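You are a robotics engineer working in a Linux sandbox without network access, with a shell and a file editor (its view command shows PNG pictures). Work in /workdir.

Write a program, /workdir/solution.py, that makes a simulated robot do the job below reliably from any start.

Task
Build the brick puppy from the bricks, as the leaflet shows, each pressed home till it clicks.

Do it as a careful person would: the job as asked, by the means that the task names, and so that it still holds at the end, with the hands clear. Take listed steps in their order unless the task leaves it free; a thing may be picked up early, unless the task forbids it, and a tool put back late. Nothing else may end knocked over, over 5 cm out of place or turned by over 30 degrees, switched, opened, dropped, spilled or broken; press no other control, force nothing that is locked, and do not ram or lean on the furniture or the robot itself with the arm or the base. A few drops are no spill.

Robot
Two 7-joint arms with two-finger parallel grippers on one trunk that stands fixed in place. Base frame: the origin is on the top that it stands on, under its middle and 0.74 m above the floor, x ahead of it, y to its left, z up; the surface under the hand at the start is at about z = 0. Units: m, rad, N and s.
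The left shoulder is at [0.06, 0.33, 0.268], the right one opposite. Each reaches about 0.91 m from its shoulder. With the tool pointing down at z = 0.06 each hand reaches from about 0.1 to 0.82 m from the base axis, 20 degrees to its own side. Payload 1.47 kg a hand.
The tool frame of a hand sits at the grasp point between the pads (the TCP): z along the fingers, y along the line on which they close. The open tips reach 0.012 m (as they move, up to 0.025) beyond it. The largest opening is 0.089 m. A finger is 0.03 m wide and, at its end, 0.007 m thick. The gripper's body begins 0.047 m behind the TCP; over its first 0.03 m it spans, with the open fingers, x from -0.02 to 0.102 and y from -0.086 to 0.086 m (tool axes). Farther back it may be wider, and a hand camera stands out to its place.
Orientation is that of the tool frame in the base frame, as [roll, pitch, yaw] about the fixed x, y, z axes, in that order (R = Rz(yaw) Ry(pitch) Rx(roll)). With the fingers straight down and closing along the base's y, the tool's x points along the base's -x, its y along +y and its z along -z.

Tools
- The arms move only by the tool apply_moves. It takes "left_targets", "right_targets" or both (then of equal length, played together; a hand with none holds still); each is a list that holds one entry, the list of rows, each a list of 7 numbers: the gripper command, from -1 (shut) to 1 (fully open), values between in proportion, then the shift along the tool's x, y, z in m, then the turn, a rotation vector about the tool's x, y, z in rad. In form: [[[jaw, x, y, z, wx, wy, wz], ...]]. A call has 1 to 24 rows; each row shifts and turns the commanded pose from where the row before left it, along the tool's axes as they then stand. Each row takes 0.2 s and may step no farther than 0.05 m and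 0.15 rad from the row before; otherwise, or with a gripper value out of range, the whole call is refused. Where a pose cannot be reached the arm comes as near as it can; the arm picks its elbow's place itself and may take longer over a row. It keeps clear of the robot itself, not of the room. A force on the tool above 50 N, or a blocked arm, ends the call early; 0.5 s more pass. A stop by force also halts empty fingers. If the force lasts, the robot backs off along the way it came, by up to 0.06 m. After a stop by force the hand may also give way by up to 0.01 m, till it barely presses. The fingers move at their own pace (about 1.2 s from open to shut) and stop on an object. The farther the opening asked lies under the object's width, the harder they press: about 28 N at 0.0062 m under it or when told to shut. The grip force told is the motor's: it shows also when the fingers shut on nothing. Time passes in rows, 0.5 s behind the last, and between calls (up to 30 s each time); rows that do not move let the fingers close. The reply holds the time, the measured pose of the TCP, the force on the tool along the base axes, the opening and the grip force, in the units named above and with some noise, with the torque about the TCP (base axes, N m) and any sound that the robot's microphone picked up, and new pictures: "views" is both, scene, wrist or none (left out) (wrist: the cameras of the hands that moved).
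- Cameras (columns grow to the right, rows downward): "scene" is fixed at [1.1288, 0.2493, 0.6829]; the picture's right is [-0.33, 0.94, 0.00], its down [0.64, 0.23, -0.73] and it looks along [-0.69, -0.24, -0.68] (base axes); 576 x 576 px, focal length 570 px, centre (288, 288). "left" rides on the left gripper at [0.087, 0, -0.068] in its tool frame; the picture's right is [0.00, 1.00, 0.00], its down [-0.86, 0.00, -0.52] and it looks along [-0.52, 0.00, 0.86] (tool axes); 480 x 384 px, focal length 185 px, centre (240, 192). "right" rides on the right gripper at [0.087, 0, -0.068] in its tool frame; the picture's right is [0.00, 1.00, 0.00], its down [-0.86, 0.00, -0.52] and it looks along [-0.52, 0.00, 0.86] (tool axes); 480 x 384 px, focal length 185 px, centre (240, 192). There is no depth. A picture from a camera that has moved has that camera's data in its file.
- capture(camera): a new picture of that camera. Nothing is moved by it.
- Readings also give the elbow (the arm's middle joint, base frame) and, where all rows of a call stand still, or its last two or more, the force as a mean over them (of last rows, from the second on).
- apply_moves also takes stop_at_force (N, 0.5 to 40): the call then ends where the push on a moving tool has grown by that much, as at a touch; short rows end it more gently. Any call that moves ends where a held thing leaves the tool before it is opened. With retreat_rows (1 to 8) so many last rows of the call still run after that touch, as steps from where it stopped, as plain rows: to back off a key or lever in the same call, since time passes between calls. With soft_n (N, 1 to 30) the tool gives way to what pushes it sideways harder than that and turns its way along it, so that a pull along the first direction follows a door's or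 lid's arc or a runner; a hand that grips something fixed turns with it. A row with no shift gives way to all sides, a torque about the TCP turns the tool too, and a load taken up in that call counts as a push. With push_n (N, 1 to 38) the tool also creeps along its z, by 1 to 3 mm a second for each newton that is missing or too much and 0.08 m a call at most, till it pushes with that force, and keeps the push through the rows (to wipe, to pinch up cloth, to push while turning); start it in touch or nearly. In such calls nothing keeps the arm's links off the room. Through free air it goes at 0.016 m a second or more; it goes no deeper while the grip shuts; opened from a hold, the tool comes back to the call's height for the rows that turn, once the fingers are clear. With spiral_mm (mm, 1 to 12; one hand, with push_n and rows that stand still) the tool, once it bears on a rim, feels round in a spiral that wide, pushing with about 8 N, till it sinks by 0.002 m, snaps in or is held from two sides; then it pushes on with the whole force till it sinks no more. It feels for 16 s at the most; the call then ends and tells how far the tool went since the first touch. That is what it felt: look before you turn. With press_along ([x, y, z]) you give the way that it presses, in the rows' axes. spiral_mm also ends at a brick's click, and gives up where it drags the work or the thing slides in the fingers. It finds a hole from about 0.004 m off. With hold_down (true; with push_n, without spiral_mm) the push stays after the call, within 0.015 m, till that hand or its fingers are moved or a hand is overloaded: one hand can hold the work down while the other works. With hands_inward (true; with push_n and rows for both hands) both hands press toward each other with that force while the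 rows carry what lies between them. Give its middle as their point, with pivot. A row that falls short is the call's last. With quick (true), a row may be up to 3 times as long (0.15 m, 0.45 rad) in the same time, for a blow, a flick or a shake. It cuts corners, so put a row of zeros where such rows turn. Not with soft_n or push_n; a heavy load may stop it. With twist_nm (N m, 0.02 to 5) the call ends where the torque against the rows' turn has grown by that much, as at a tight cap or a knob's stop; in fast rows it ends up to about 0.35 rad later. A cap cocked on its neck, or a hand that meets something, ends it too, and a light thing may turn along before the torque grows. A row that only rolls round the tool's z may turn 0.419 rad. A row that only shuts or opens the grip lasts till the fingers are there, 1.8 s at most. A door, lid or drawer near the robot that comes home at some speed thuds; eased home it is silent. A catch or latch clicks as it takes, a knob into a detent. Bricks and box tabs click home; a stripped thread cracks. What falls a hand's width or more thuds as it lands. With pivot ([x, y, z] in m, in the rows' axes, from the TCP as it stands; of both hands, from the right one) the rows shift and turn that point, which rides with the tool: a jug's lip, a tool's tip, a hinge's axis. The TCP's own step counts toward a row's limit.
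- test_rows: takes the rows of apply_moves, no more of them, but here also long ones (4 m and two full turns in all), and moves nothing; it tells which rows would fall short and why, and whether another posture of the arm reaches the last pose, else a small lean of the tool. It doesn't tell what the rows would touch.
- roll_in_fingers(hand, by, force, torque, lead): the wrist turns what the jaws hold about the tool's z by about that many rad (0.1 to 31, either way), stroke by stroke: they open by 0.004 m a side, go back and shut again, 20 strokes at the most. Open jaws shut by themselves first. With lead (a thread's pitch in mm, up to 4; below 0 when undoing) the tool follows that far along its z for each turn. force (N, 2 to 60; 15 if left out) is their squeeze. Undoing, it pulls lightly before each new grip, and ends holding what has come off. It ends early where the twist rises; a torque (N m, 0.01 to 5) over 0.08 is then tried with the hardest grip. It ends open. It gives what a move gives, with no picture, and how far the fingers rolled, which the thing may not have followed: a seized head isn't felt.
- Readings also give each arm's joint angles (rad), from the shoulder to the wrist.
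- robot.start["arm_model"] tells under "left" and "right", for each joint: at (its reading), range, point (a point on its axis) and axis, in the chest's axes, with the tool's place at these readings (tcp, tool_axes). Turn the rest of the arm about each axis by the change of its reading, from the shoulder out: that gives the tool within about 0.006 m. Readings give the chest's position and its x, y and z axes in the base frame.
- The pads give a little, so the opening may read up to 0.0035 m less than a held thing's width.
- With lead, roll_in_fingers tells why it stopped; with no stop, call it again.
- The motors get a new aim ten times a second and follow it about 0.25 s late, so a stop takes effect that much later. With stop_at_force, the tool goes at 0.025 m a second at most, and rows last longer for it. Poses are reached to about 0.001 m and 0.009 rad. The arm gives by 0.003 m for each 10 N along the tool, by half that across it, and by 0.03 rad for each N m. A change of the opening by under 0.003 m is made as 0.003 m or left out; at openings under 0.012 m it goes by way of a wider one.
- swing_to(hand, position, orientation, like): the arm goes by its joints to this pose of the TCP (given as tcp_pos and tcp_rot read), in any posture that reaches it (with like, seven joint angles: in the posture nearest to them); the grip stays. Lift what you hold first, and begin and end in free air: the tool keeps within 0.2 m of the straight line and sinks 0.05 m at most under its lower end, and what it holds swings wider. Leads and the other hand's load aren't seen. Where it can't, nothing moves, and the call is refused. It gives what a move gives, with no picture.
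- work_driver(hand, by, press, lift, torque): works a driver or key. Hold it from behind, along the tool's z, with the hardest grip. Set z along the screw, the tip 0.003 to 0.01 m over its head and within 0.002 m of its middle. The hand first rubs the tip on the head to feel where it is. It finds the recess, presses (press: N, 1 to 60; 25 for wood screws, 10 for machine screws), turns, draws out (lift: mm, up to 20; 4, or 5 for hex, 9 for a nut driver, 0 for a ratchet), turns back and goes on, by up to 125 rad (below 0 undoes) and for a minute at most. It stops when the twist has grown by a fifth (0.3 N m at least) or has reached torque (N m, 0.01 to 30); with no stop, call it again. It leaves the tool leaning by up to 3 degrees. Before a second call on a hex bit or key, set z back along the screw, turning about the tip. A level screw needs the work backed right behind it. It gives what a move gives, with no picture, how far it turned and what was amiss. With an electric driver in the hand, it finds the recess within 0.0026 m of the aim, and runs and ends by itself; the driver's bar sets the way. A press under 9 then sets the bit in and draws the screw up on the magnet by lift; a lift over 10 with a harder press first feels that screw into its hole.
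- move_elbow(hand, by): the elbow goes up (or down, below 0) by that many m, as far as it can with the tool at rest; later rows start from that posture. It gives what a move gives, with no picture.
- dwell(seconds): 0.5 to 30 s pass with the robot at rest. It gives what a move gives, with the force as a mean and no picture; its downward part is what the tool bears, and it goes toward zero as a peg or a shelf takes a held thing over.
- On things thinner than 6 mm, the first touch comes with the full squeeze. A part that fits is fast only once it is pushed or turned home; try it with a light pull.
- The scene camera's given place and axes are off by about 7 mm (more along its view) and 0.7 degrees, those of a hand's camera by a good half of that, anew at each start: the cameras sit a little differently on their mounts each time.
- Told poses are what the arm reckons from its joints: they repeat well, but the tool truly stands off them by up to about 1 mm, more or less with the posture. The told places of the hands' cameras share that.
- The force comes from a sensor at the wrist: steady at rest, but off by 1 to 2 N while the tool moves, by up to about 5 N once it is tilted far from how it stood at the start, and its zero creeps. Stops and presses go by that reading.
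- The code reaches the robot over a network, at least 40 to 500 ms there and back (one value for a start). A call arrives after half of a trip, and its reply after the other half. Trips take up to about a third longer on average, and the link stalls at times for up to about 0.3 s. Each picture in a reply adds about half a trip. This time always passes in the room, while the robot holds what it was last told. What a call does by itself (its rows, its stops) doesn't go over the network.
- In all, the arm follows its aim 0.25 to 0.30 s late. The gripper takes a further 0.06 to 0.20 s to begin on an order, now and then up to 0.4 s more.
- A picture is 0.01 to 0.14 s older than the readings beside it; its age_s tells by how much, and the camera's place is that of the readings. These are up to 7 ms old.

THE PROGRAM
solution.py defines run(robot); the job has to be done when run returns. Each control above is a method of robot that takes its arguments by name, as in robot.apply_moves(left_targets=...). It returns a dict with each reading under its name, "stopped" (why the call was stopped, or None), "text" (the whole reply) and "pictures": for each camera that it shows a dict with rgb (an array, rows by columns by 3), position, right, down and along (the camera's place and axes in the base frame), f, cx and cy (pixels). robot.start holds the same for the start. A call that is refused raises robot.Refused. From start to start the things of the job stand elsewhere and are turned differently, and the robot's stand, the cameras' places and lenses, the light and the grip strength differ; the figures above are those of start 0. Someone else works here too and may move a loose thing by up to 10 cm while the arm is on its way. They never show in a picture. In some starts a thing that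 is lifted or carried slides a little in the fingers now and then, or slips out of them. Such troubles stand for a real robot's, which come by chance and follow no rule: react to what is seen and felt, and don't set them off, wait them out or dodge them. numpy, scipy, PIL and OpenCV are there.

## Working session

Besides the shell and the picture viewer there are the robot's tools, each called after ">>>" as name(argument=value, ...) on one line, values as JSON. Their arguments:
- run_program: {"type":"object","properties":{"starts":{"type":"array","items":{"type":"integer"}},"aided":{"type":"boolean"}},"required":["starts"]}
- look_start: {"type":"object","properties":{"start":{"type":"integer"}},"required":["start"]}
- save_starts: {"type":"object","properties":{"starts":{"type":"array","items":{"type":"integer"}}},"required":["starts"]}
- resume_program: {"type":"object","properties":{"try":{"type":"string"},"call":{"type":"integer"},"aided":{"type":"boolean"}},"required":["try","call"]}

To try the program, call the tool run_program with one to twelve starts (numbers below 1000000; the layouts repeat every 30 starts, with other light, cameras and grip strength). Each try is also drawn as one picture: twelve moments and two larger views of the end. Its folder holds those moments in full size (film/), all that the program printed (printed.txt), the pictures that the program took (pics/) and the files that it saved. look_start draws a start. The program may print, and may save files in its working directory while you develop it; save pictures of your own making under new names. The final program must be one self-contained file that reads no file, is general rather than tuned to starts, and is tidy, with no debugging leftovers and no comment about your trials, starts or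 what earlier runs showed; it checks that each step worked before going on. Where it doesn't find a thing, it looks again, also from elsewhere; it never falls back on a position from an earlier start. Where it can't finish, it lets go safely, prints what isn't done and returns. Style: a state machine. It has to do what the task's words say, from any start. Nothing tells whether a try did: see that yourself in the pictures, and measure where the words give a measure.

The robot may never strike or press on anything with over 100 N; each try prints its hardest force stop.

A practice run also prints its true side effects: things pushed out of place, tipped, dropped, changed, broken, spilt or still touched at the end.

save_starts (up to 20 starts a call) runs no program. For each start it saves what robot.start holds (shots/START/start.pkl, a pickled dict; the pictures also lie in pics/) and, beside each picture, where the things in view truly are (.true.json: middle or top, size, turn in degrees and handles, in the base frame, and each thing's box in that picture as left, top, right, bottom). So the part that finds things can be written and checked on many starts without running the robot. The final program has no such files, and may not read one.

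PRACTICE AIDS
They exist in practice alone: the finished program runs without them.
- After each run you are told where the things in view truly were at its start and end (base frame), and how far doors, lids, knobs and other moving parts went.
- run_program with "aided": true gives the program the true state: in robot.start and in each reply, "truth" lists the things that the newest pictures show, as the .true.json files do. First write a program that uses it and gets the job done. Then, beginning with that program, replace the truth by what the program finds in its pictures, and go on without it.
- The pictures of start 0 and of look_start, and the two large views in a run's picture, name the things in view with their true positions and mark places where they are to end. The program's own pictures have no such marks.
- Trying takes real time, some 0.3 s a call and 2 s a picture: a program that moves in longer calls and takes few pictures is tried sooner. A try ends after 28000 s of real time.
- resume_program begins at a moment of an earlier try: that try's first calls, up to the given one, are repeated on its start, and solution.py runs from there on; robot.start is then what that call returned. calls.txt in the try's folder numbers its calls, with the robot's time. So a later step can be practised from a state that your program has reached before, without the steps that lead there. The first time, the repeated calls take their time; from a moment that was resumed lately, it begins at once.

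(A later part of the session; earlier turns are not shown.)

```bash
cd /workdir; cat src/c_room.py; cat dev/t_hit.py dev/t_dev.py dev/exp_search.py
```

```text
# ----------------------------------------------------------------------------------------------
# Pictures, and the room that they show
# ----------------------------------------------------------------------------------------------

TABLE_COLOUR = np.array([0.78, 1.0, 1.17], np.float32)
SHADOWS_DAMPED = np.eye(3) - 0.65 * np.outer(TABLE_COLOUR, TABLE_COLOUR) / (TABLE_COLOUR @ TABLE_COLOUR)
CAMERA_MOUNT = pose((0.0866, 0, -0.0677), rot(1, -0.5437) @ rot(2, QUARTER))
GRIPPER_ROW = 335
CELL = 0.005
GROUND = np.stack(np.meshgrid(np.arange(-0.9, 1.5, CELL), np.arange(-1.3, 1.3, CELL), [0.0],
                              indexing='ij'), axis=-1)[:, :, 0]


def entry(origins, directions, normals, offsets):
    """How far along each ray it enters a convex body (inf where it misses)."""
    rate = directions @ normals.T
    reach = (offsets - origins @ normals.T) / np.where(abs(rate) < 1e-9, 1e-9, rate)
    enters = np.where(rate <= -1e-9, reach, 0).max(-1)
    return np.where(enters < np.where(rate > -1e-9, reach, np.inf).min(-1), enters, np.inf)


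def lookup(image, pixels, outside=0.0):
    """The image at pixel places that may lie between pixels."""
    if not pixels.size:
        return np.zeros(pixels.shape[:-1] + image.shape[2:])
    places = pixels.reshape(-1, pixels.shape[-2], 2).astype(np.float32)
    values = cv2.remap(image.astype(np.float32, copy=False), places, None, cv2.INTER_LINEAR,
                       borderValue=(outside,) * 3)
    return values.reshape(pixels.shape[:-1] + image.shape[2:])


def faintest(light):
    """The least step in colour that counts as an edge, at this brightness."""
    return 0.015 + 0.06 * light


def sureness(response):
    return response ** 2 / (response ** 2 + 1)


def disc(radius):
    return cv2.getStructuringElement(cv2.MORPH_ELLIPSE, (2 * radius + 1,) * 2)


def grown(mask, radius):
    return cv2.dilate(mask.astype(np.uint8), disc(radius)) > 0


def patches(mask, least):
    """The connected parts of a mask that have so many pixels, the largest first."""
    count, labels, stats, _ = cv2.connectedComponentsWithStats(mask.astype(np.uint8))
    areas = stats[:, cv2.CC_STAT_AREA]
    return [labels == i for i in np.argsort(-areas) if i and areas[i] >= least]


def rectangle(points):
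    """The smallest rectangle round nearly all of the points: its pose (x along it) and half sizes."""
    yaws = np.radians(np.arange(0, 180, 0.25))
    low, high = np.quantile(points[::3] @ rot(2, yaws)[:, :, 0].T, (0.002, 0.998), axis=0)
    sizes = np.column_stack([high - low, np.roll(high - low, len(yaws) // 2)])
    best = np.where(sizes[:, 0] >= sizes[:, 1], sizes.prod(1), np.inf).argmin()
    axes = rot(2, yaws[best])
    middle = np.quantile(points @ axes, (0.002, 0.998), axis=0).mean(0)
    return pose(axes @ middle, axes), sizes[best] / 2


def robot_balls(arms, margin):
    """Balls that cover all of the robot, with a margin."""
    balls = [arm.balls() for arm in arms]
    for start, end, radius in FIXED_RODS:
        count = int(norm(np.subtract(end, start)) / 0.03) + 2
        balls.append(np.linspace((*start, radius + 0.004), (*end, radius + 0.004), count))
    balls.append(np.linspace((-0.08, 0, 0.075, 0.032), (0.04, 0, 0.075, 0.032), 5))
    return np.vstack(balls) + (0, 0, 0, margin)


class View:
    """A picture, the camera that took it, and where in it the robot is in the way."""

    def __init__(self, picture, camera, trim, balls):
        self.camera, self.f = camera, picture['f']
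        self.centre = np.array([picture['cx'], picture['cy']]) - 0.5
        axes = np.column_stack([picture['right'], picture['down'], picture['along']])
        self.told = pose(picture['position'], Rotation.from_matrix(axes).as_matrix())
        self.pose = self.told @ trim
        self.tool = self.told @ inverse(CAMERA_MOUNT)
        self.shape = picture['rgb'].shape[:2]
        self.clear = ~self._covered(balls)
        self.colour = self._balanced(picture['rgb'].astype(np.float32))
        self.smooth = cv2.GaussianBlur(self.colour, (0, 0), 0.6)
        red, green, blue = np.moveaxis(self.smooth, -1, 0)
        self.blueness = (2 * blue - red - green) / (red + green + 0.2)
        self.table = (self.blueness > 0.1) & (self.blueness < 0.55) & (green > red) & (green > 0.2)
        self.green = green > 1.15 * np.maximum(red, blue) + 0.01
        self.foreign = np.maximum(np.interp(self.blueness, (0.02, 0.1, 0.2), (1, 0, -1)),
                                  np.interp(green, (0.12, 0.42), (1, -1))).astype(np.float32)

    @property
    def eye(self):
        return self.pose[:3, 3]

    def project(self, points):
        """The pixels at which points are seen; those behind the camera fall far outside."""
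        local = (points - self.eye) @ self.pose[:3, :3]
        ahead = local[..., 2:] > 0.005
        return np.where(ahead, local[..., :2] / local[..., 2:].clip(0.005) * self.f + self.centre, -1e4)

    def rays(self, pixels=None):
        """The unit directions in which the pixels look; of the whole picture, if none are given."""
        if pixels is None:
            pixels = np.stack(np.meshgrid(*map(np.arange, self.shape[::-1])), axis=-1)
        local = np.concatenate([(pixels - self.centre) / self.f, np.ones(pixels.shape[:-1] + (1,))], -1)
        return (local / norm(local)[..., None]) @ self.pose[:3, :3].T

    def on_level(self, pixels=None, height=0.0):
        """The points at this height that the pixels show."""
        rays = self.rays(pixels)
        return self.eye + rays * ((height - self.eye[2]) / rays[..., 2:].clip(max=-0.02))

    def _covered(self, balls):
        """The pixels whose rays meet one of the balls before they meet the table."""
        balls = np.float32(balls[norm(balls[:, :3] - self.eye) > balls[:, 3] + 0.01] - np.r_[self.eye, 0])
        rays = np.float32(self.rays()[::2, ::2])
        nearest = rays @ balls[:, :3].T
        inside = nearest ** 2 + (balls[:, 3] ** 2 - norm(balls[:, :3]) ** 2)
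        reach = np.where((nearest > 0) & (inside > 0), nearest - np.sqrt(abs(inside)), np.inf).min(-1)
        covered = reach * (-rays[..., 2]).clip(1e-6) < self.eye[2]
        covered = grown(covered.repeat(2, 0).repeat(2, 1), 2)
        covered[GRIPPER_ROW:] = True
        return covered

    def _balanced(self, rgb):
        """The picture with its colour cast and brightness evened out by the table's colour."""
        red, green, blue = np.moveaxis(cv2.blur(rgb, (3, 3)), -1, 0) + 1
        bluish = self.clear & (blue > 1.15 * red) & (blue < 2 * red) & (blue > 0.95 * green) & (red > 30)
        if bluish.sum() < 500:
            return rgb / rgb.mean()
        tint = (blue / red)[bluish]
        return rgb / np.median(rgb[bluish][tint >= np.median(tint)], axis=0) * TABLE_COLOUR


class Room:
    """The table, the walls beside it, the leaflet and whatever else stands on the table."""

    def __init__(self):
        self.table, self.leaflet, self.walls, self.clutter = None, None, [], []

    def on_table(self, points, inset=0.0):
        frame, half = self.table
        return np.all(abs(apply(inverse(frame), points)[..., :2]) < half - inset, axis=-1)

    def unhidden(self, view):
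        """The pixels in which neither the robot nor the leaflet nor clutter hides the table."""
        bodies = [(frame, np.vstack([np.eye(3), -np.eye(3)]), np.tile(half, 2))
                  for frame, half in self.clutter]
        if self.leaflet is not None:
            back, up = LEAFLET_TOP / norm(LEAFLET_TOP)
            bodies.append((self.leaflet, np.array([X, -X, Y, Z, -Z, (0, -up, back)]),
                           np.array([LEAFLET_HALF_WIDTH] * 2 + [LEAFLET_DEPTH, LEAFLET_TOP[1], 0, 0])))
        rays, clear = view.rays(), view.clear
        for frame, normals, offsets in bodies:
            hit = entry(apply(inverse(frame), view.eye), rays @ frame[:3, :3], normals, offsets + 0.006)
            clear = clear & np.isinf(hit)
        return clear

    def _votes(self, views):
        """For each cell of the ground, how many views show it, and how many show table there."""
        shown = tables = 0
        for view in views:
            pixels, clear = view.project(GROUND), self.unhidden(view)
            shown = shown + lookup(clear, pixels)
            tables = tables + lookup(clear & view.table, pixels)
        return shown, tables

    def _find_table(self, shown, tables, share):
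        cells = (tables > 0.9) & (tables > share * shown)
        found = patches(cv2.morphologyEx(cells.astype(np.uint8), cv2.MORPH_OPEN, disc(3)), 4000)
        self.table = rectangle(GROUND[found[0]]) if found else None
        return bool(found)

    def _find_leaflet(self, shown, tables):
        """Looks for a long straight edge with table before it and none behind."""
        share = tables / (shown + 0.3)
        inside = self.on_table(GROUND, 0.01)
        before = np.where(inside & (shown > 0.5), share, 0.4)
        behind = np.where(inside, 1 - share, -1)
        best = 0.0
        for yaw in yaw_of(self.table[0]) + np.radians(np.r_[-25:26, 155:206]):
            corner = flat(0, 0, yaw)
            reach = np.arange(-LEAFLET_HALF_WIDTH - 0.02, LEAFLET_HALF_WIDTH + 0.021, CELL)
            x, y = np.meshgrid(reach, reach, indexing='ij')
            along, back = np.moveaxis(apply(inverse(corner), np.stack([x, y, 0 * x], -1)), -1, 0)[:2]
            under = (abs(along) < LEAFLET_HALF_WIDTH) & (back > 0) & (back < 0.05)
            round_it = (abs(along) < LEAFLET_HALF_WIDTH + 0.02) & (back > -0.02) & (back < 0.02) & ~under
            score = sum(cv2.filter2D(image.astype(np.float32), -1, np.float32(kernel / kernel.sum()))
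                        for image, kernel in ((behind, under), (before, round_it)))
            if score.max() > best:
                best, self.leaflet = score.max(), flat(*GROUND.reshape(-1, 3)[score.argmax(), :2], yaw)
        return best > 1.2

    def _centre_leaflet(self, views):
        """Shifts the leaflet along itself to where no view sees the table through its face."""
        count = round(LEAFLET_HALF_WIDTH / CELL)
        steps = np.arange(-count - 16, count + 17) * CELL
        face = apply(self.leaflet, np.outer(steps, X)[:, None] + np.linspace(0.1, 0.9, 20)[:, None] * (0, *LEAFLET_TOP))
        normal = self.leaflet[:3, :3] @ np.cross(X, (0, *LEAFLET_TOP)) / norm(LEAFLET_TOP)
        through = sum(np.mean(lookup(view.clear & view.table, view.project(face))
                              * ((view.eye - face) @ normal > 0.2 * norm(view.eye - face)), axis=1) for view in views)
        shifts = steps[count:-count]
        costs = np.convolve(through.clip(max=1), np.ones(2 * count + 1), 'valid') + 15 * abs(shifts)
        self.leaflet = self.leaflet @ pose(shifts[costs.argmin()] * X)

    def _find_clutter(self, views):
        """Puts a box round each deep blue thing on the table: none of the job's has that colour."""
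        votes = sum(lookup(self.unhidden(view) & (view.blueness > 0.8), view.project(GROUND)) for view in views)
        blue = cv2.morphologyEx(np.uint8((votes > 0.5) & self.on_table(GROUND)), cv2.MORPH_OPEN, disc(1))
        for cells in patches(grown(blue, 5), 400):
            frame, half = rectangle(GROUND[cells])
            self.clutter.append((shifted(frame, 0.03 * Z), np.r_[half, 0.03]))

    def read(self, views):
        """Reads the room from views all round. Tells if the table and the leaflet were found."""
        self.__init__()
        votes = self._votes(views)
        if not (self._find_table(*votes, 0.25) and self._find_leaflet(*votes)):
            return False
        self._centre_leaflet(views)
        if not self._find_table(*self._votes(views), 0.5):
            return False
        frame, half = self.table
        along, across = frame[:2, 0], frame[:2, 1] * np.sign(frame[:2, 1] @ self.leaflet[:2, 1])
        self.walls = [(normal, normal @ frame[:2, 3] + reach) for normal, reach in
                      ((across, half[1] + 0.035), (along, half[0] + 0.12), (-along, half[0] + 0.12))]
        self._find_clutter(views)
        return True
from data import *
S=load_src('a','b')
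for d in sorted(glob.glob('/workdir/runs/031*')+glob.glob('/workdir/runs/029*')):
    txt=open(d+'/notes.txt').read()
    m=re.search(r'ROOM .*?\[\(array\(\[(.*?)\]\), np.float64\((.*?)\)\)',txt); n=np.array(eval('['+m.group(1)+']')); edge=float(m.group(2))-0.035
    log=[l for l in pickle.load(open(d+'/log.pkl','rb')) if l[0]!='note']; st=log[0][2]
    print(d[-14:],n,round(edge,4))
    prev=st; worst={}
    for c,(name,kw,r) in enumerate(log):
        if not isinstance(r,dict) or name!='swing_to':
            if isinstance(r,dict) and 'left_tcp_pos' in r: prev=r
            continue
        h=kw['hand']; ch=S.Chain(h,st['arm_model'][h]['range'])
        Q=np.linspace(prev[h+'_joint angles'],r[h+'_joint angles'],8); prev=r
        mid,rad=ch.balls(Q,S.tool_balls(0.046)); g=edge-mid[...,:2]@n-rad
        hit='leant' in r['text'] or r['stopped']
        k=np.argsort(g.min(0))[:4]
        if hit or (g.min()<-0.015 and c>25):
            print('  ','HIT' if hit else '   ',c,h[0],[(int(j),float(round(g[:,j].min(),3)),'z%.2f'%mid[g[:,j].argmin(),j,2]) for j in k if g[:,j].min()<0.01], np.round(np.array(r[h+'_joint angles'])-kw['like'],2) if hit else '')
from data import *
S=load_src('a','b')
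log=[l for l in pickle.load(open('/workdir/runs/031_start4/log.pkl','rb')) if l[0]!='note']; st=log[0][2]
print(np.array(st['arm_model']['right']['range']).T)
for c in range(207,221):
    name,kw,r=log[c]
    if isinstance(r,dict): print(c,kw['hand'],'aim',np.round(kw['like'],2),'got',np.round(r[kw['hand']+'_joint angles'],2),np.round(kw['position'],2),r[kw['hand']+'_elbow'],r['time'],str(r['stopped'])[20:70])
    else: print(c,r,np.round(kw['like'],2))
print(log[214][2]['text'][-600:])
# deviations of the reached posture from the aim, over many runs
rows=[]
for d in sorted(glob.glob('/workdir/runs/03[01]*')+glob.glob('/workdir/runs/029*')+glob.glob('/workdir/runs/02[56]*')):
    log=[l for l in pickle.load(open(d+'/log.pkl','rb')) if l[0]!='note']; st=log[0][2]
    for c,(name,kw,r) in enumerate(log):
        if name=='swing_to' and isinstance(r,dict) and not r['stopped']:
            h=kw['hand']; ch=S.Chain(h,st['arm_model'][h]['range']); q=np.array([kw['like'],r[h+'_joint angles']])
            mid,rad=ch.balls(q,S.tool_balls(0.046)); rows.append((S.norm(mid[0]-mid[1]).max(),d[-13:],c,h,q))
e=np.array([r[0] for r in rows]); print(len(e),np.percentile(e,[50,90,97,99,99.7,100]))
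for r in sorted(rows,key=lambda r:-r[0])[:40]: print('%.3f'%r[0],r[1],r[2],r[3][0],r[4][0].round(2),(r[4][1]-r[4][0]).round(2))

# ---- development: only the moves of a full search ----
def _choose(self):
    world, planner = self.world, self.planner
    note('ROOM', world.room.table[0][:2, 3], yaw_of(world.room.table[0]), world.room.table[1], world.room.walls, world.room.leaflet[:2, 3], yaw_of(world.room.leaflet), world.room.clutter)
    print('table', world.room.table[0][:2, 3], round(yaw_of(world.room.table[0]), 3), world.room.table[1])
    for arm in self.arms:
        arm.set_jaws(0.046)

    def go(reach, what):
        if reach:
            ok = planner.travel(reach.arm, reach.joints)
            for arm in self.arms:
                if arm.stopped:
                    print('#%d' % self.robot.count, what, arm.hand, arm.tool[:3, 3].round(3), arm.joints.round(2), arm.force, arm.stopped[:70])
                    arm.stopped = None
            return ok
    for place, height in world.likely_places(self.step.part, np.array([0.27, 0.09, 0]))[5:]:
        note('SIGHT', place, height)
        if height:
            if height > 0.15:
                go(planner.viewpoint(place, height), ('look', place[:2]))
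        elif not any(norm(place - p.pose[:3, 3]) < 0.001 for p in world.pieces):
            for heading in yaw_of(self.arm.tool) + QUARTER * np.arange(4):
                go(planner.viewpoint(place, 0.1, self.arms, [heading]) or planner.viewpoint(place, 0.1, self.arms, [heading - .55, heading + .55]), ('round', place[:2]))
    return State.DONE


Job.choose = _choose
```

```bash
cd /workdir; cat src/g_job.py; ls runs | tail -5
```

```text
# ----------------------------------------------------------------------------------------------
# The job
# ----------------------------------------------------------------------------------------------

SURVEY_HEIGHT = 0.36
ALIGN_HEIGHT = 0.009        # of a part over its home, before it is lowered onto the studs
NEIGHBOUR_GAP = 0.003       # kept from a part beside its place on the way down
HELD_FORCE = 18             # for pressing a part in the fingers
TOP_FORCES = (28, 36)       # for pressing it with the finger tips
OPEN_JAWS = 2 * PITCH + JAW_MARGIN
FINE = np.array([0.0004, 0.0004, 0.0015])
# Offsets along the tool's axes, taken in turn while a part does not go onto its studs.
SEAT_OFFSETS = 0.001 * np.array([(-.2, 0, 0), (-.4, 0, 0), (-1.1, 0, 0), (.8, 0, 0), (-.2, 1, 0), (-.2, -1, 0)])
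SETBACKS_ALLOWED = 16       # for each part
ROUNDS_ALLOWED = 90


class State(Enum):
    SURVEY = auto()         # look all round from high up
    CHOOSE = auto()         # choose a piece, an arm and a grip for the next step
    SEARCH = auto()         # look elsewhere for what is missing
    INSPECT = auto()        # look from all sides where a piece may lie anyhow
    CALIBRATE = auto()      # find how the hand's camera sits on its mount
    DRAG_PLATE = auto()     # draw the base plate to where the arms can build on it
    APPROACH = auto()       # go over the piece and look at it closely
    GRASP = auto()
    SET_DOWN = auto()       # put the piece on the table for a better grip
    CARRY = auto()
    ALIGN = auto()          # bring the part just over its studs
    PRESS = auto()          # press it home in the fingers
    PRESS_TOP = auto()      # let go, and press it home with the finger tips
    RETAKE = auto()         # take it off the studs again
    CHECK = auto()          # let go and look at the result
    FIRM = auto()           # press on what is built, where a joint has popped
    RECOVER = auto()        # free the hand after something went wrong
    FINISH = auto()
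    DONE = auto()


class Job:
    """The state machine. Each state is a method of the same name that returns the next state."""

    def __init__(self, robot):
        self.robot = robot
        self.arms = [Arm(robot, hand) for hand in ('left', 'right')]
        self.world = World(self.arms)
        self.planner = Planner(self.arms, self.world)
        self.arm, self.last_seen = self.arms[0], np.zeros(3)
        self.plan = self.goal = self.trouble = None
        self.lifted, self.sights = False, {}
        self.setbacks = self.seatings = self.rounds = self.unheard = 0

    def run(self):
        state = State.SURVEY
        while state is not State.DONE:
            state = self.enter(state)

    def enter(self, state):
        try:
            return getattr(self, state.name.lower())()
        except (self.robot.Refused, ArithmeticError, LookupError, ValueError, cv2.error) as error:
            if state is State.FINISH:
                return self.report()
            return self.setback(f'{state.name} failed ({error})', State.RECOVER if self.world.room.walls else state)

    @property
    def step(self):
        return LEAFLET_STEPS[len(self.world.built)]

    @property
    def load(self):
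        return self.plan.piece.part, self.plan.grip

    @property
    def holding(self):
        return self.arm.jaw == -1 and self.arm.opening > 0.006

    def clicks_due(self):
        """How many of the built parts' clicks are missing. A joint that pops takes back its click."""
        return len(self.world.built) - sum(arm.clicks for arm in self.arms)

    def clicked(self):
        """Whether this step has added a click."""
        return self.clicks_due() < self.unheard

    def push(self, force):
        """Presses the step's part till no click is missing. Gives the least height of the tool."""
        return self.arm.press(force, lambda: self.clicks_due() < 0, self.step.slant * self.world.plate[:3, 0])

    def advance(self):
        """Counts the step as built."""
        self.world.built.append(self.step)
        self.setbacks = self.rounds = 0
        self.planner.shunned.clear()
        return State.FIRM

    def setback(self, trouble, then=State.RECOVER):
        self.trouble = trouble
        self.setbacks += 1
        return then if self.setbacks <= SETBACKS_ALLOWED else State.FINISH

    def let_go(self):
        self.arm.set_jaws(self.plan.width + JAW_MARGIN)
        self.lifted = False

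    def look_at(self, point, height):
        """A view of the point from whichever hand gets there best, or None."""
        reach = self.planner.viewpoint(point, height)
        if not reach:
            return None
        self.planner.shun(reach, 1)
        return self.world.look(reach.arm) if self.planner.travel(reach.arm, reach.joints) else None

    def look_round(self, point, height, arms):
        """Views of the point from up to four sides."""
        views = []
        for heading in yaw_of(self.arm.tool) + 0.4 * self.setbacks + QUARTER * np.arange(4):
            reach = (self.planner.viewpoint(point, height, arms, [heading]) or
                     self.planner.viewpoint(point, height, arms, [heading - 0.55, heading + 0.55]))
            if reach and self.planner.travel(reach.arm, reach.joints):
                views.append(self.world.look(reach.arm))
        return views

    def measure(self):
        """Looks at the held part and the plate. Gives the tool pose that has the part at home, or None."""
        view, part = self.world.look(self.arm), self.step.part
        held = self.world.held(view, *self.load) if self.holding else None
        plate = None if held is None else self.world.find_plate(view, [(part, held)])
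        if plate is None:
            return None
        home = min(part.alike(plate @ self.step.place), key=lambda frame: norm(turn_between(held, frame)))
        return home @ inverse(held) @ self.arm.tool

    def survey(self):
        for arm in self.arms:
            arm.raise_elbow()
            arm.set_jaws(WIDEST)
            arm.rise(SURVEY_HEIGHT + 0.02 * self.setbacks - arm.tool[2, 3])
        views = []
        for arm in self.arms:
            views.append(self.world.look(arm))
            turn = -np.sign(arm.joints[6]) * QUARTER
            for _ in range(3):
                joints = np.r_[arm.joints[:6], np.clip(wrap(arm.joints[6] + turn), -3, 3)]
                if self.planner.travel(arm, joints):
                    views.append(self.world.look(arm))
        if not self.world.survey(views):
            return self.setback('the table or the leaflet was not found',
                                State.SURVEY if self.setbacks < 2 else State.FINISH)
        return State.CHOOSE

    def choose(self):
        if len(self.world.built) == len(LEAFLET_STEPS):
            return State.FINISH
        self.rounds += 1
        if self.rounds > ROUNDS_ALLOWED:
            return self.setback(f'there was no good grip on the {self.step.part.name}', State.FINISH)
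        if self.world.plate_lost:
            return State.SEARCH
        stray = self.world.stray
        if stray and stray.part.matches(stray.pose, self.world.plate @ self.step.place):
            self.world.forget(stray)
            return self.advance()
        if not self.planner.buildable():
            return State.DRAG_PLATE
        plan = self.planner.fetch(self.step)
        if not plan:
            return State.SEARCH
        self.plan, self.arm = plan, plan.pick.arm
        self.last_seen = plan.piece.pose[:3, 3]
        return State.APPROACH if self.arm.hand in self.world.trims else State.CALIBRATE

    def search(self):
        wanted = BASE if self.world.plate_lost else self.step.part
        sights = self.sights.setdefault(wanted, self.world.likely_places(wanted, self.last_seen))
        while sights:
            self.last_seen, height = sights.pop(0)
            if height is None:
                return State.INSPECT
            view = self.look_at(self.last_seen, height)
            if view:
                self.world.scan(view)
                return State.CHOOSE
        return self.setback(f'the {wanted.name} was not found in reach', State.FINISH)

    def inspect(self):
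        world = self.world
        arms = [arm for arm in self.arms if arm.hand in world.trims]
        over_plate = arms and apart(world.plate, pose(self.last_seen)) < 0.14
        views = arms and self.look_round(self.last_seen, max(0.1, over_plate * world.structure_height() + 0.065), arms)
        if len(views) > 1:
            world.inspect(views, self.step.part, self.last_seen)
        return State.CHOOSE

    def calibrate(self):
        arm, world = self.arm, self.world
        arm.set_jaws(WIDEST)
        views = self.look_round(world.plate[:3, 3], world.structure_height() + 0.09, [arm])
        if world.calibrate(arm.hand, views):
            return State.CHOOSE
        handy = sorted(filter(None, world.pieces + [world.stray]),
                       key=lambda piece: abs(apart(piece.pose, pose(arm.chain.shoulder)) - 0.4))[:3]
        if handy and len(views) < 4:
            piece = handy[self.setbacks % len(handy)]
            views = self.look_round(piece.pose[:3, 3], 0.1, [arm])
            for view in views:
                world.scan(view)
            if world.calibrate(arm.hand, views, piece):
                return State.CHOOSE
        return self.setback(f'the {arm.hand} camera had no clear views to be set by', State.CHOOSE)

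    def drag_plate(self):
        touch, shift = self.planner.plate_drag()
        if touch is None:
            return self.setback('the base plate is out of reach', State.FINISH)
        arm = self.arm = touch.arm
        if arm.hand not in self.world.trims:
            return State.CALIBRATE
        arm.set_jaws(SHUT_TIPS)
        if not (self.planner.travel(arm, touch.joints) and arm.slide(touch.goal, 0.005, touch=5)
                and arm.feel_down(0.014)):
            self.planner.shun(touch)
            return self.setback('the base plate could not be drawn into reach')
        arm.shift(-0.002 * Z)
        arm.shift(shift, 0.006)
        self.world.plate = shifted(self.world.plate, shift)
        return State.RECOVER

    def approach(self):
        arm, pick, piece = self.arm, self.plan.pick, self.plan.piece
        arm.set_jaws(self.plan.width + JAW_MARGIN)
        if not self.planner.travel(arm, pick.joints):
            self.planner.shun(pick)
            return self.setback(f'there was no way to the {self.step.part.name}')
        if piece is self.world.stray:
            return State.GRASP
        visited, piece.visited = piece.visited, True
        self.world.scan(self.world.look(arm))
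        if not piece.fresh:
            self.planner.shun(pick, 1)
        if piece in self.world.pieces and piece.part is self.step.part:
            if visited and piece.part.matches(piece.pose, pick.goal @ self.plan.grip):
                return State.GRASP
            if not piece.fresh:
                return State.INSPECT
        plan = None if self.world.plate_lost else self.planner.fetch(self.step)
        if (not plan or plan.pick.arm is not arm or not plan.piece.fresh
                or abs(plan.pick.joints - arm.joints).max() > 0.35 or apart(plan.pick.goal, arm.tool) > 0.02):
            return State.CHOOSE
        self.plan = plan
        return State.GRASP

    def grasp(self):
        arm, plan, part = self.arm, self.plan, self.plan.piece.part
        goal = plan.pick.goal
        self.sights.clear()
        self.planner.shun(plan.pick, 1)
        arm.set_jaws(plan.width + JAW_MARGIN)
        up = Z - goal[2, 1] * goal[:3, 1]
        if not (arm.slide(shifted(goal, (LOOSE_HEIGHT + 0.01) * up), 0.005, touch=6) and
                arm.slide(shifted(goal, 0.003 * up), 0.005, touch=6)):
            return self.setback(f'something was in the way at the {part.name}')
        if part.height < BRICK_HEIGHT and plan.piece is not self.world.stray:
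            if not arm.feel_down(0.014):
                return self.setback('the table was not felt')
            lift = tip_height(part) + tip_depth(plan.width, plan.lean) - tip_depth(arm.opening, plan.lean)
            goal = shifted(goal, (arm.tool[2, 3] + lift - goal[2, 3]) * Z)
        arm.settle(goal, (0.0012, 0.0012, 0.0006))
        arm.set_jaws(0)
        if not self.holding or not (plan.stopover or abs(arm.opening - plan.width) < 0.004):
            return self.setback(f'the {part.name} was not gripped squarely')
        if not plan.stopover:
            grip = self.world.gripped(self.world.look(arm), plan.piece, plan.pick.goal @ plan.grip)
            if grip is None:
                return self.setback(f'the {part.name} was not between the fingers')
            plan.grip = grip
        self.world.forget(plan.piece)
        self.planner.shunned.pop()
        self.lifted = True
        arm.rise(CARRY_HEIGHT + 0.005)
        return State.SET_DOWN if plan.stopover else State.CARRY

    def set_down(self):
        arm, stopover, part = self.arm, self.plan.stopover, self.plan.piece.part
        if self.holding and self.planner.travel(arm, stopover.joints, self.load):
            arm.slide(shifted(stopover.goal, 0.012 * Z), 0.005, touch=4)
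            touched = arm.stopped or arm.feel_down(arm.tool[2, 3] - 0.018)
            if touched and self.holding and arm.tool[2, 3] < stopover.goal[2, 3] + 0.016:
                self.let_go()
                return State.RECOVER
        self.planner.shun(stopover)
        return self.setback(f'the {part.name} could not be set down')

    def carry(self):
        arm, name = self.arm, self.step.part.name
        for _ in range(4):
            put = self.holding and self.planner.put(arm, self.step, self.plan.grip)
            if not (put and self.planner.travel(arm, put.joints, self.load)):
                if put and not arm.stopped:
                    self.planner.shun(put)
                return self.setback(f'the {name} did not get to its place')
            self.goal = self.measure()
            if self.goal is None:
                return self.setback(f'the {name} slid in the fingers, or its place was not seen')
            if apart(self.goal, arm.tool) < 0.012 and norm(turn_between(arm.tool, self.goal)) < 0.2:
                self.seatings = 0
                return State.ALIGN
        return self.setback('the base plate kept moving')

    def align(self):
        arm, name = self.arm, self.step.part.name
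        aside = NEIGHBOUR_GAP * self.world.away_from_neighbour(self.step)
        if arm.tool[2, 3] > self.goal[2, 3] + 0.02:
            if not (arm.slide(shifted(self.goal, aside + (LOOSE_HEIGHT + 0.006) * Z)) and
                    arm.slide(shifted(self.goal, aside + ALIGN_HEIGHT * Z), 0.005, touch=5)):
                return self.setback(f'something was in the way of the {name}')
        for _ in range(4):
            arm.settle(shifted(self.goal, ALIGN_HEIGHT * Z), FINE)
            self.goal = self.measure()
            if self.goal is None:
                return self.setback(f'the {name} slid in the fingers, or its place was not seen')
            if apart(self.goal, arm.tool) > 0.012:
                arm.rise(CARRY_HEIGHT)
                return self.setback('the base plate was moved', State.CARRY)
            if apart(self.goal, arm.tool) < 0.0006 and norm(turn_between(arm.tool, self.goal)) < 0.025:
                break
        return State.PRESS

    def press(self):
        arm, name, home = self.arm, self.step.part.name, self.goal[2, 3]
        arm.settle(shifted(self.goal, ALIGN_HEIGHT * Z + arm.tool[:3, :3] @ SEAT_OFFSETS[self.seatings]), FINE)
        unloaded = arm.force[2]
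        if not (arm.feel_down(ALIGN_HEIGHT + 0.002) and self.holding and arm.tool[2, 3] < home + 0.0062):
            return self.setback(f'the {name} did not meet the studs where it should')
        touched = arm.tool[2, 3]
        lowest = self.push(HELD_FORCE)
        if self.clicked() and lowest < home + 0.0015:
            return State.CHECK
        if self.clicked() or lowest < touched - 0.0013 or lowest < home + 0.002:
            return State.PRESS_TOP
        arm.rise(home + ALIGN_HEIGHT - arm.tool[2, 3])
        if arm.force[2] < unloaded - 0.9:
            arm.feel_down(ALIGN_HEIGHT)
            return State.PRESS_TOP
        self.seatings += 1
        self.goal = self.measure()
        if self.seatings == len(SEAT_OFFSETS) or self.goal is None:
            return self.setback(f'the {name} did not go onto its studs')
        return State.ALIGN

    def press_top(self):
        arm, part = self.arm, self.step.part
        self.let_go()
        top = self.goal @ self.plan.grip @ pose(part.full_height * Z)
        home = pose(top[:3, 3] + tip_reach(0) * Z, self.goal[:3, :3])
        for force in TOP_FORCES:
            arm.slide(shifted(home, (ALIGN_HEIGHT + 0.003) * Z))
            arm.set_jaws(SHUT_TIPS)
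            arm.settle(shifted(home, ALIGN_HEIGHT * Z), 0.0012)
            proud = np.inf
            if arm.feel_down(ALIGN_HEIGHT + 0.002):
                proud = self.push(force) - home[2, 3]
                arm.wait()
            if proud < 0.002 and self.clicked():
                break
        arm.rise(ALIGN_HEIGHT)
        if proud < (0.002 if self.clicked() else 0.001):
            return State.CHECK
        return self.setback(f'the {part.name} did not click home', State.RETAKE)

    def retake(self):
        arm = self.arm
        arm.set_jaws(OPEN_JAWS)
        if arm.slide(shifted(self.goal, STUD_HEIGHT * Z), 0.005, touch=5):
            unloaded = arm.force[2]
            arm.set_jaws(0)
            self.lifted = self.holding
            arm.rise(ALIGN_HEIGHT)
            if self.lifted and arm.force[2] < unloaded - 0.9:
                arm.feel_down(ALIGN_HEIGHT + 0.002)
                return State.PRESS_TOP
        return State.RECOVER

    def check(self):
        arm, step, world = self.arm, self.step, self.world
        self.let_go()
        arm.rise(CARRY_HEIGHT + 0.01)
        view = world.look(arm)
        for further in (0.06, 0.1, 0.08, None):
            if view and world.confirm(view, step):
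                return self.advance()
            view = further and self.look_at((world.plate @ step.place)[:3, 3], world.structure_height() + further)
        return self.setback(f'the {step.part.name} was not seen in its place')

    def firm(self):
        touches = self.planner.firming_touches() if self.clicks_due() > 0 else ()
        for touch, opening, force in touches:
            if not touch:
                continue
            arm = self.arm = touch.arm
            on_plate = inverse(self.world.plate) @ touch.goal
            arm.set_jaws(opening)
            if self.planner.travel(arm, touch.joints):
                self.world.find_plate(self.world.look(arm))
                goal = self.world.plate @ on_plate
                arm.settle(shifted(goal, touch.hover[:3, 3] - touch.goal[:3, 3]), 0.001)
                if arm.slide(goal, 0.005, touch=4) and arm.feel_down(0.013):
                    arm.press(force, lambda: self.clicks_due() <= 0)
                arm.rise(touch.hover[2, 3] - arm.tool[2, 3])
            if self.clicks_due() <= 0:
                break
        self.unheard = self.clicks_due()
        return State.CHOOSE

    def recover(self):
        arm, clear = self.arm, self.world.structure_height() + LOOK_HEIGHT
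        self.last_seen = arm.tool[:3, 3]
        if arm.jaw == -1 and not self.lifted:
            self.let_go()
        arm.rise(max(0.0, clear + 0.02 - arm.tool[2, 3]))
        if self.lifted and self.holding:
            self.plan.stopover = self.planner.stopover(self.plan, self.plan.lean, self.step)
            return State.SET_DOWN if self.plan.stopover else State.FINISH
        if self.lifted:
            self.let_go()
        return State.INSPECT

    def finish(self):
        if self.holding:
            self.arm.slide(shifted(self.arm.tool, (0.02 - self.arm.tool[2, 3]) * Z), touch=3)
            self.let_go()
        for arm in self.arms:
            if arm.tool[2, 3] < 0.25:
                arm.rise(0.06)
        return self.report()

    def report(self):
        left = LEAFLET_STEPS[len(self.world.built):]
        if left:
            print(f'Not done, as {self.trouble}. Still to put on: '
                  + ', '.join(f'{step.part.name} (step {step.number})' for step in left) + '.')
        elif self.clicks_due() > 0:
            print(f'The puppy is built, but {self.clicks_due()} of its parts were not heard to click.')
        else:
            print('The puppy is built.')
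        return State.DONE


def run(robot):
    Job(robot).run()
031_start10
031_start20
031_start2127
031_start26
031_start4
```

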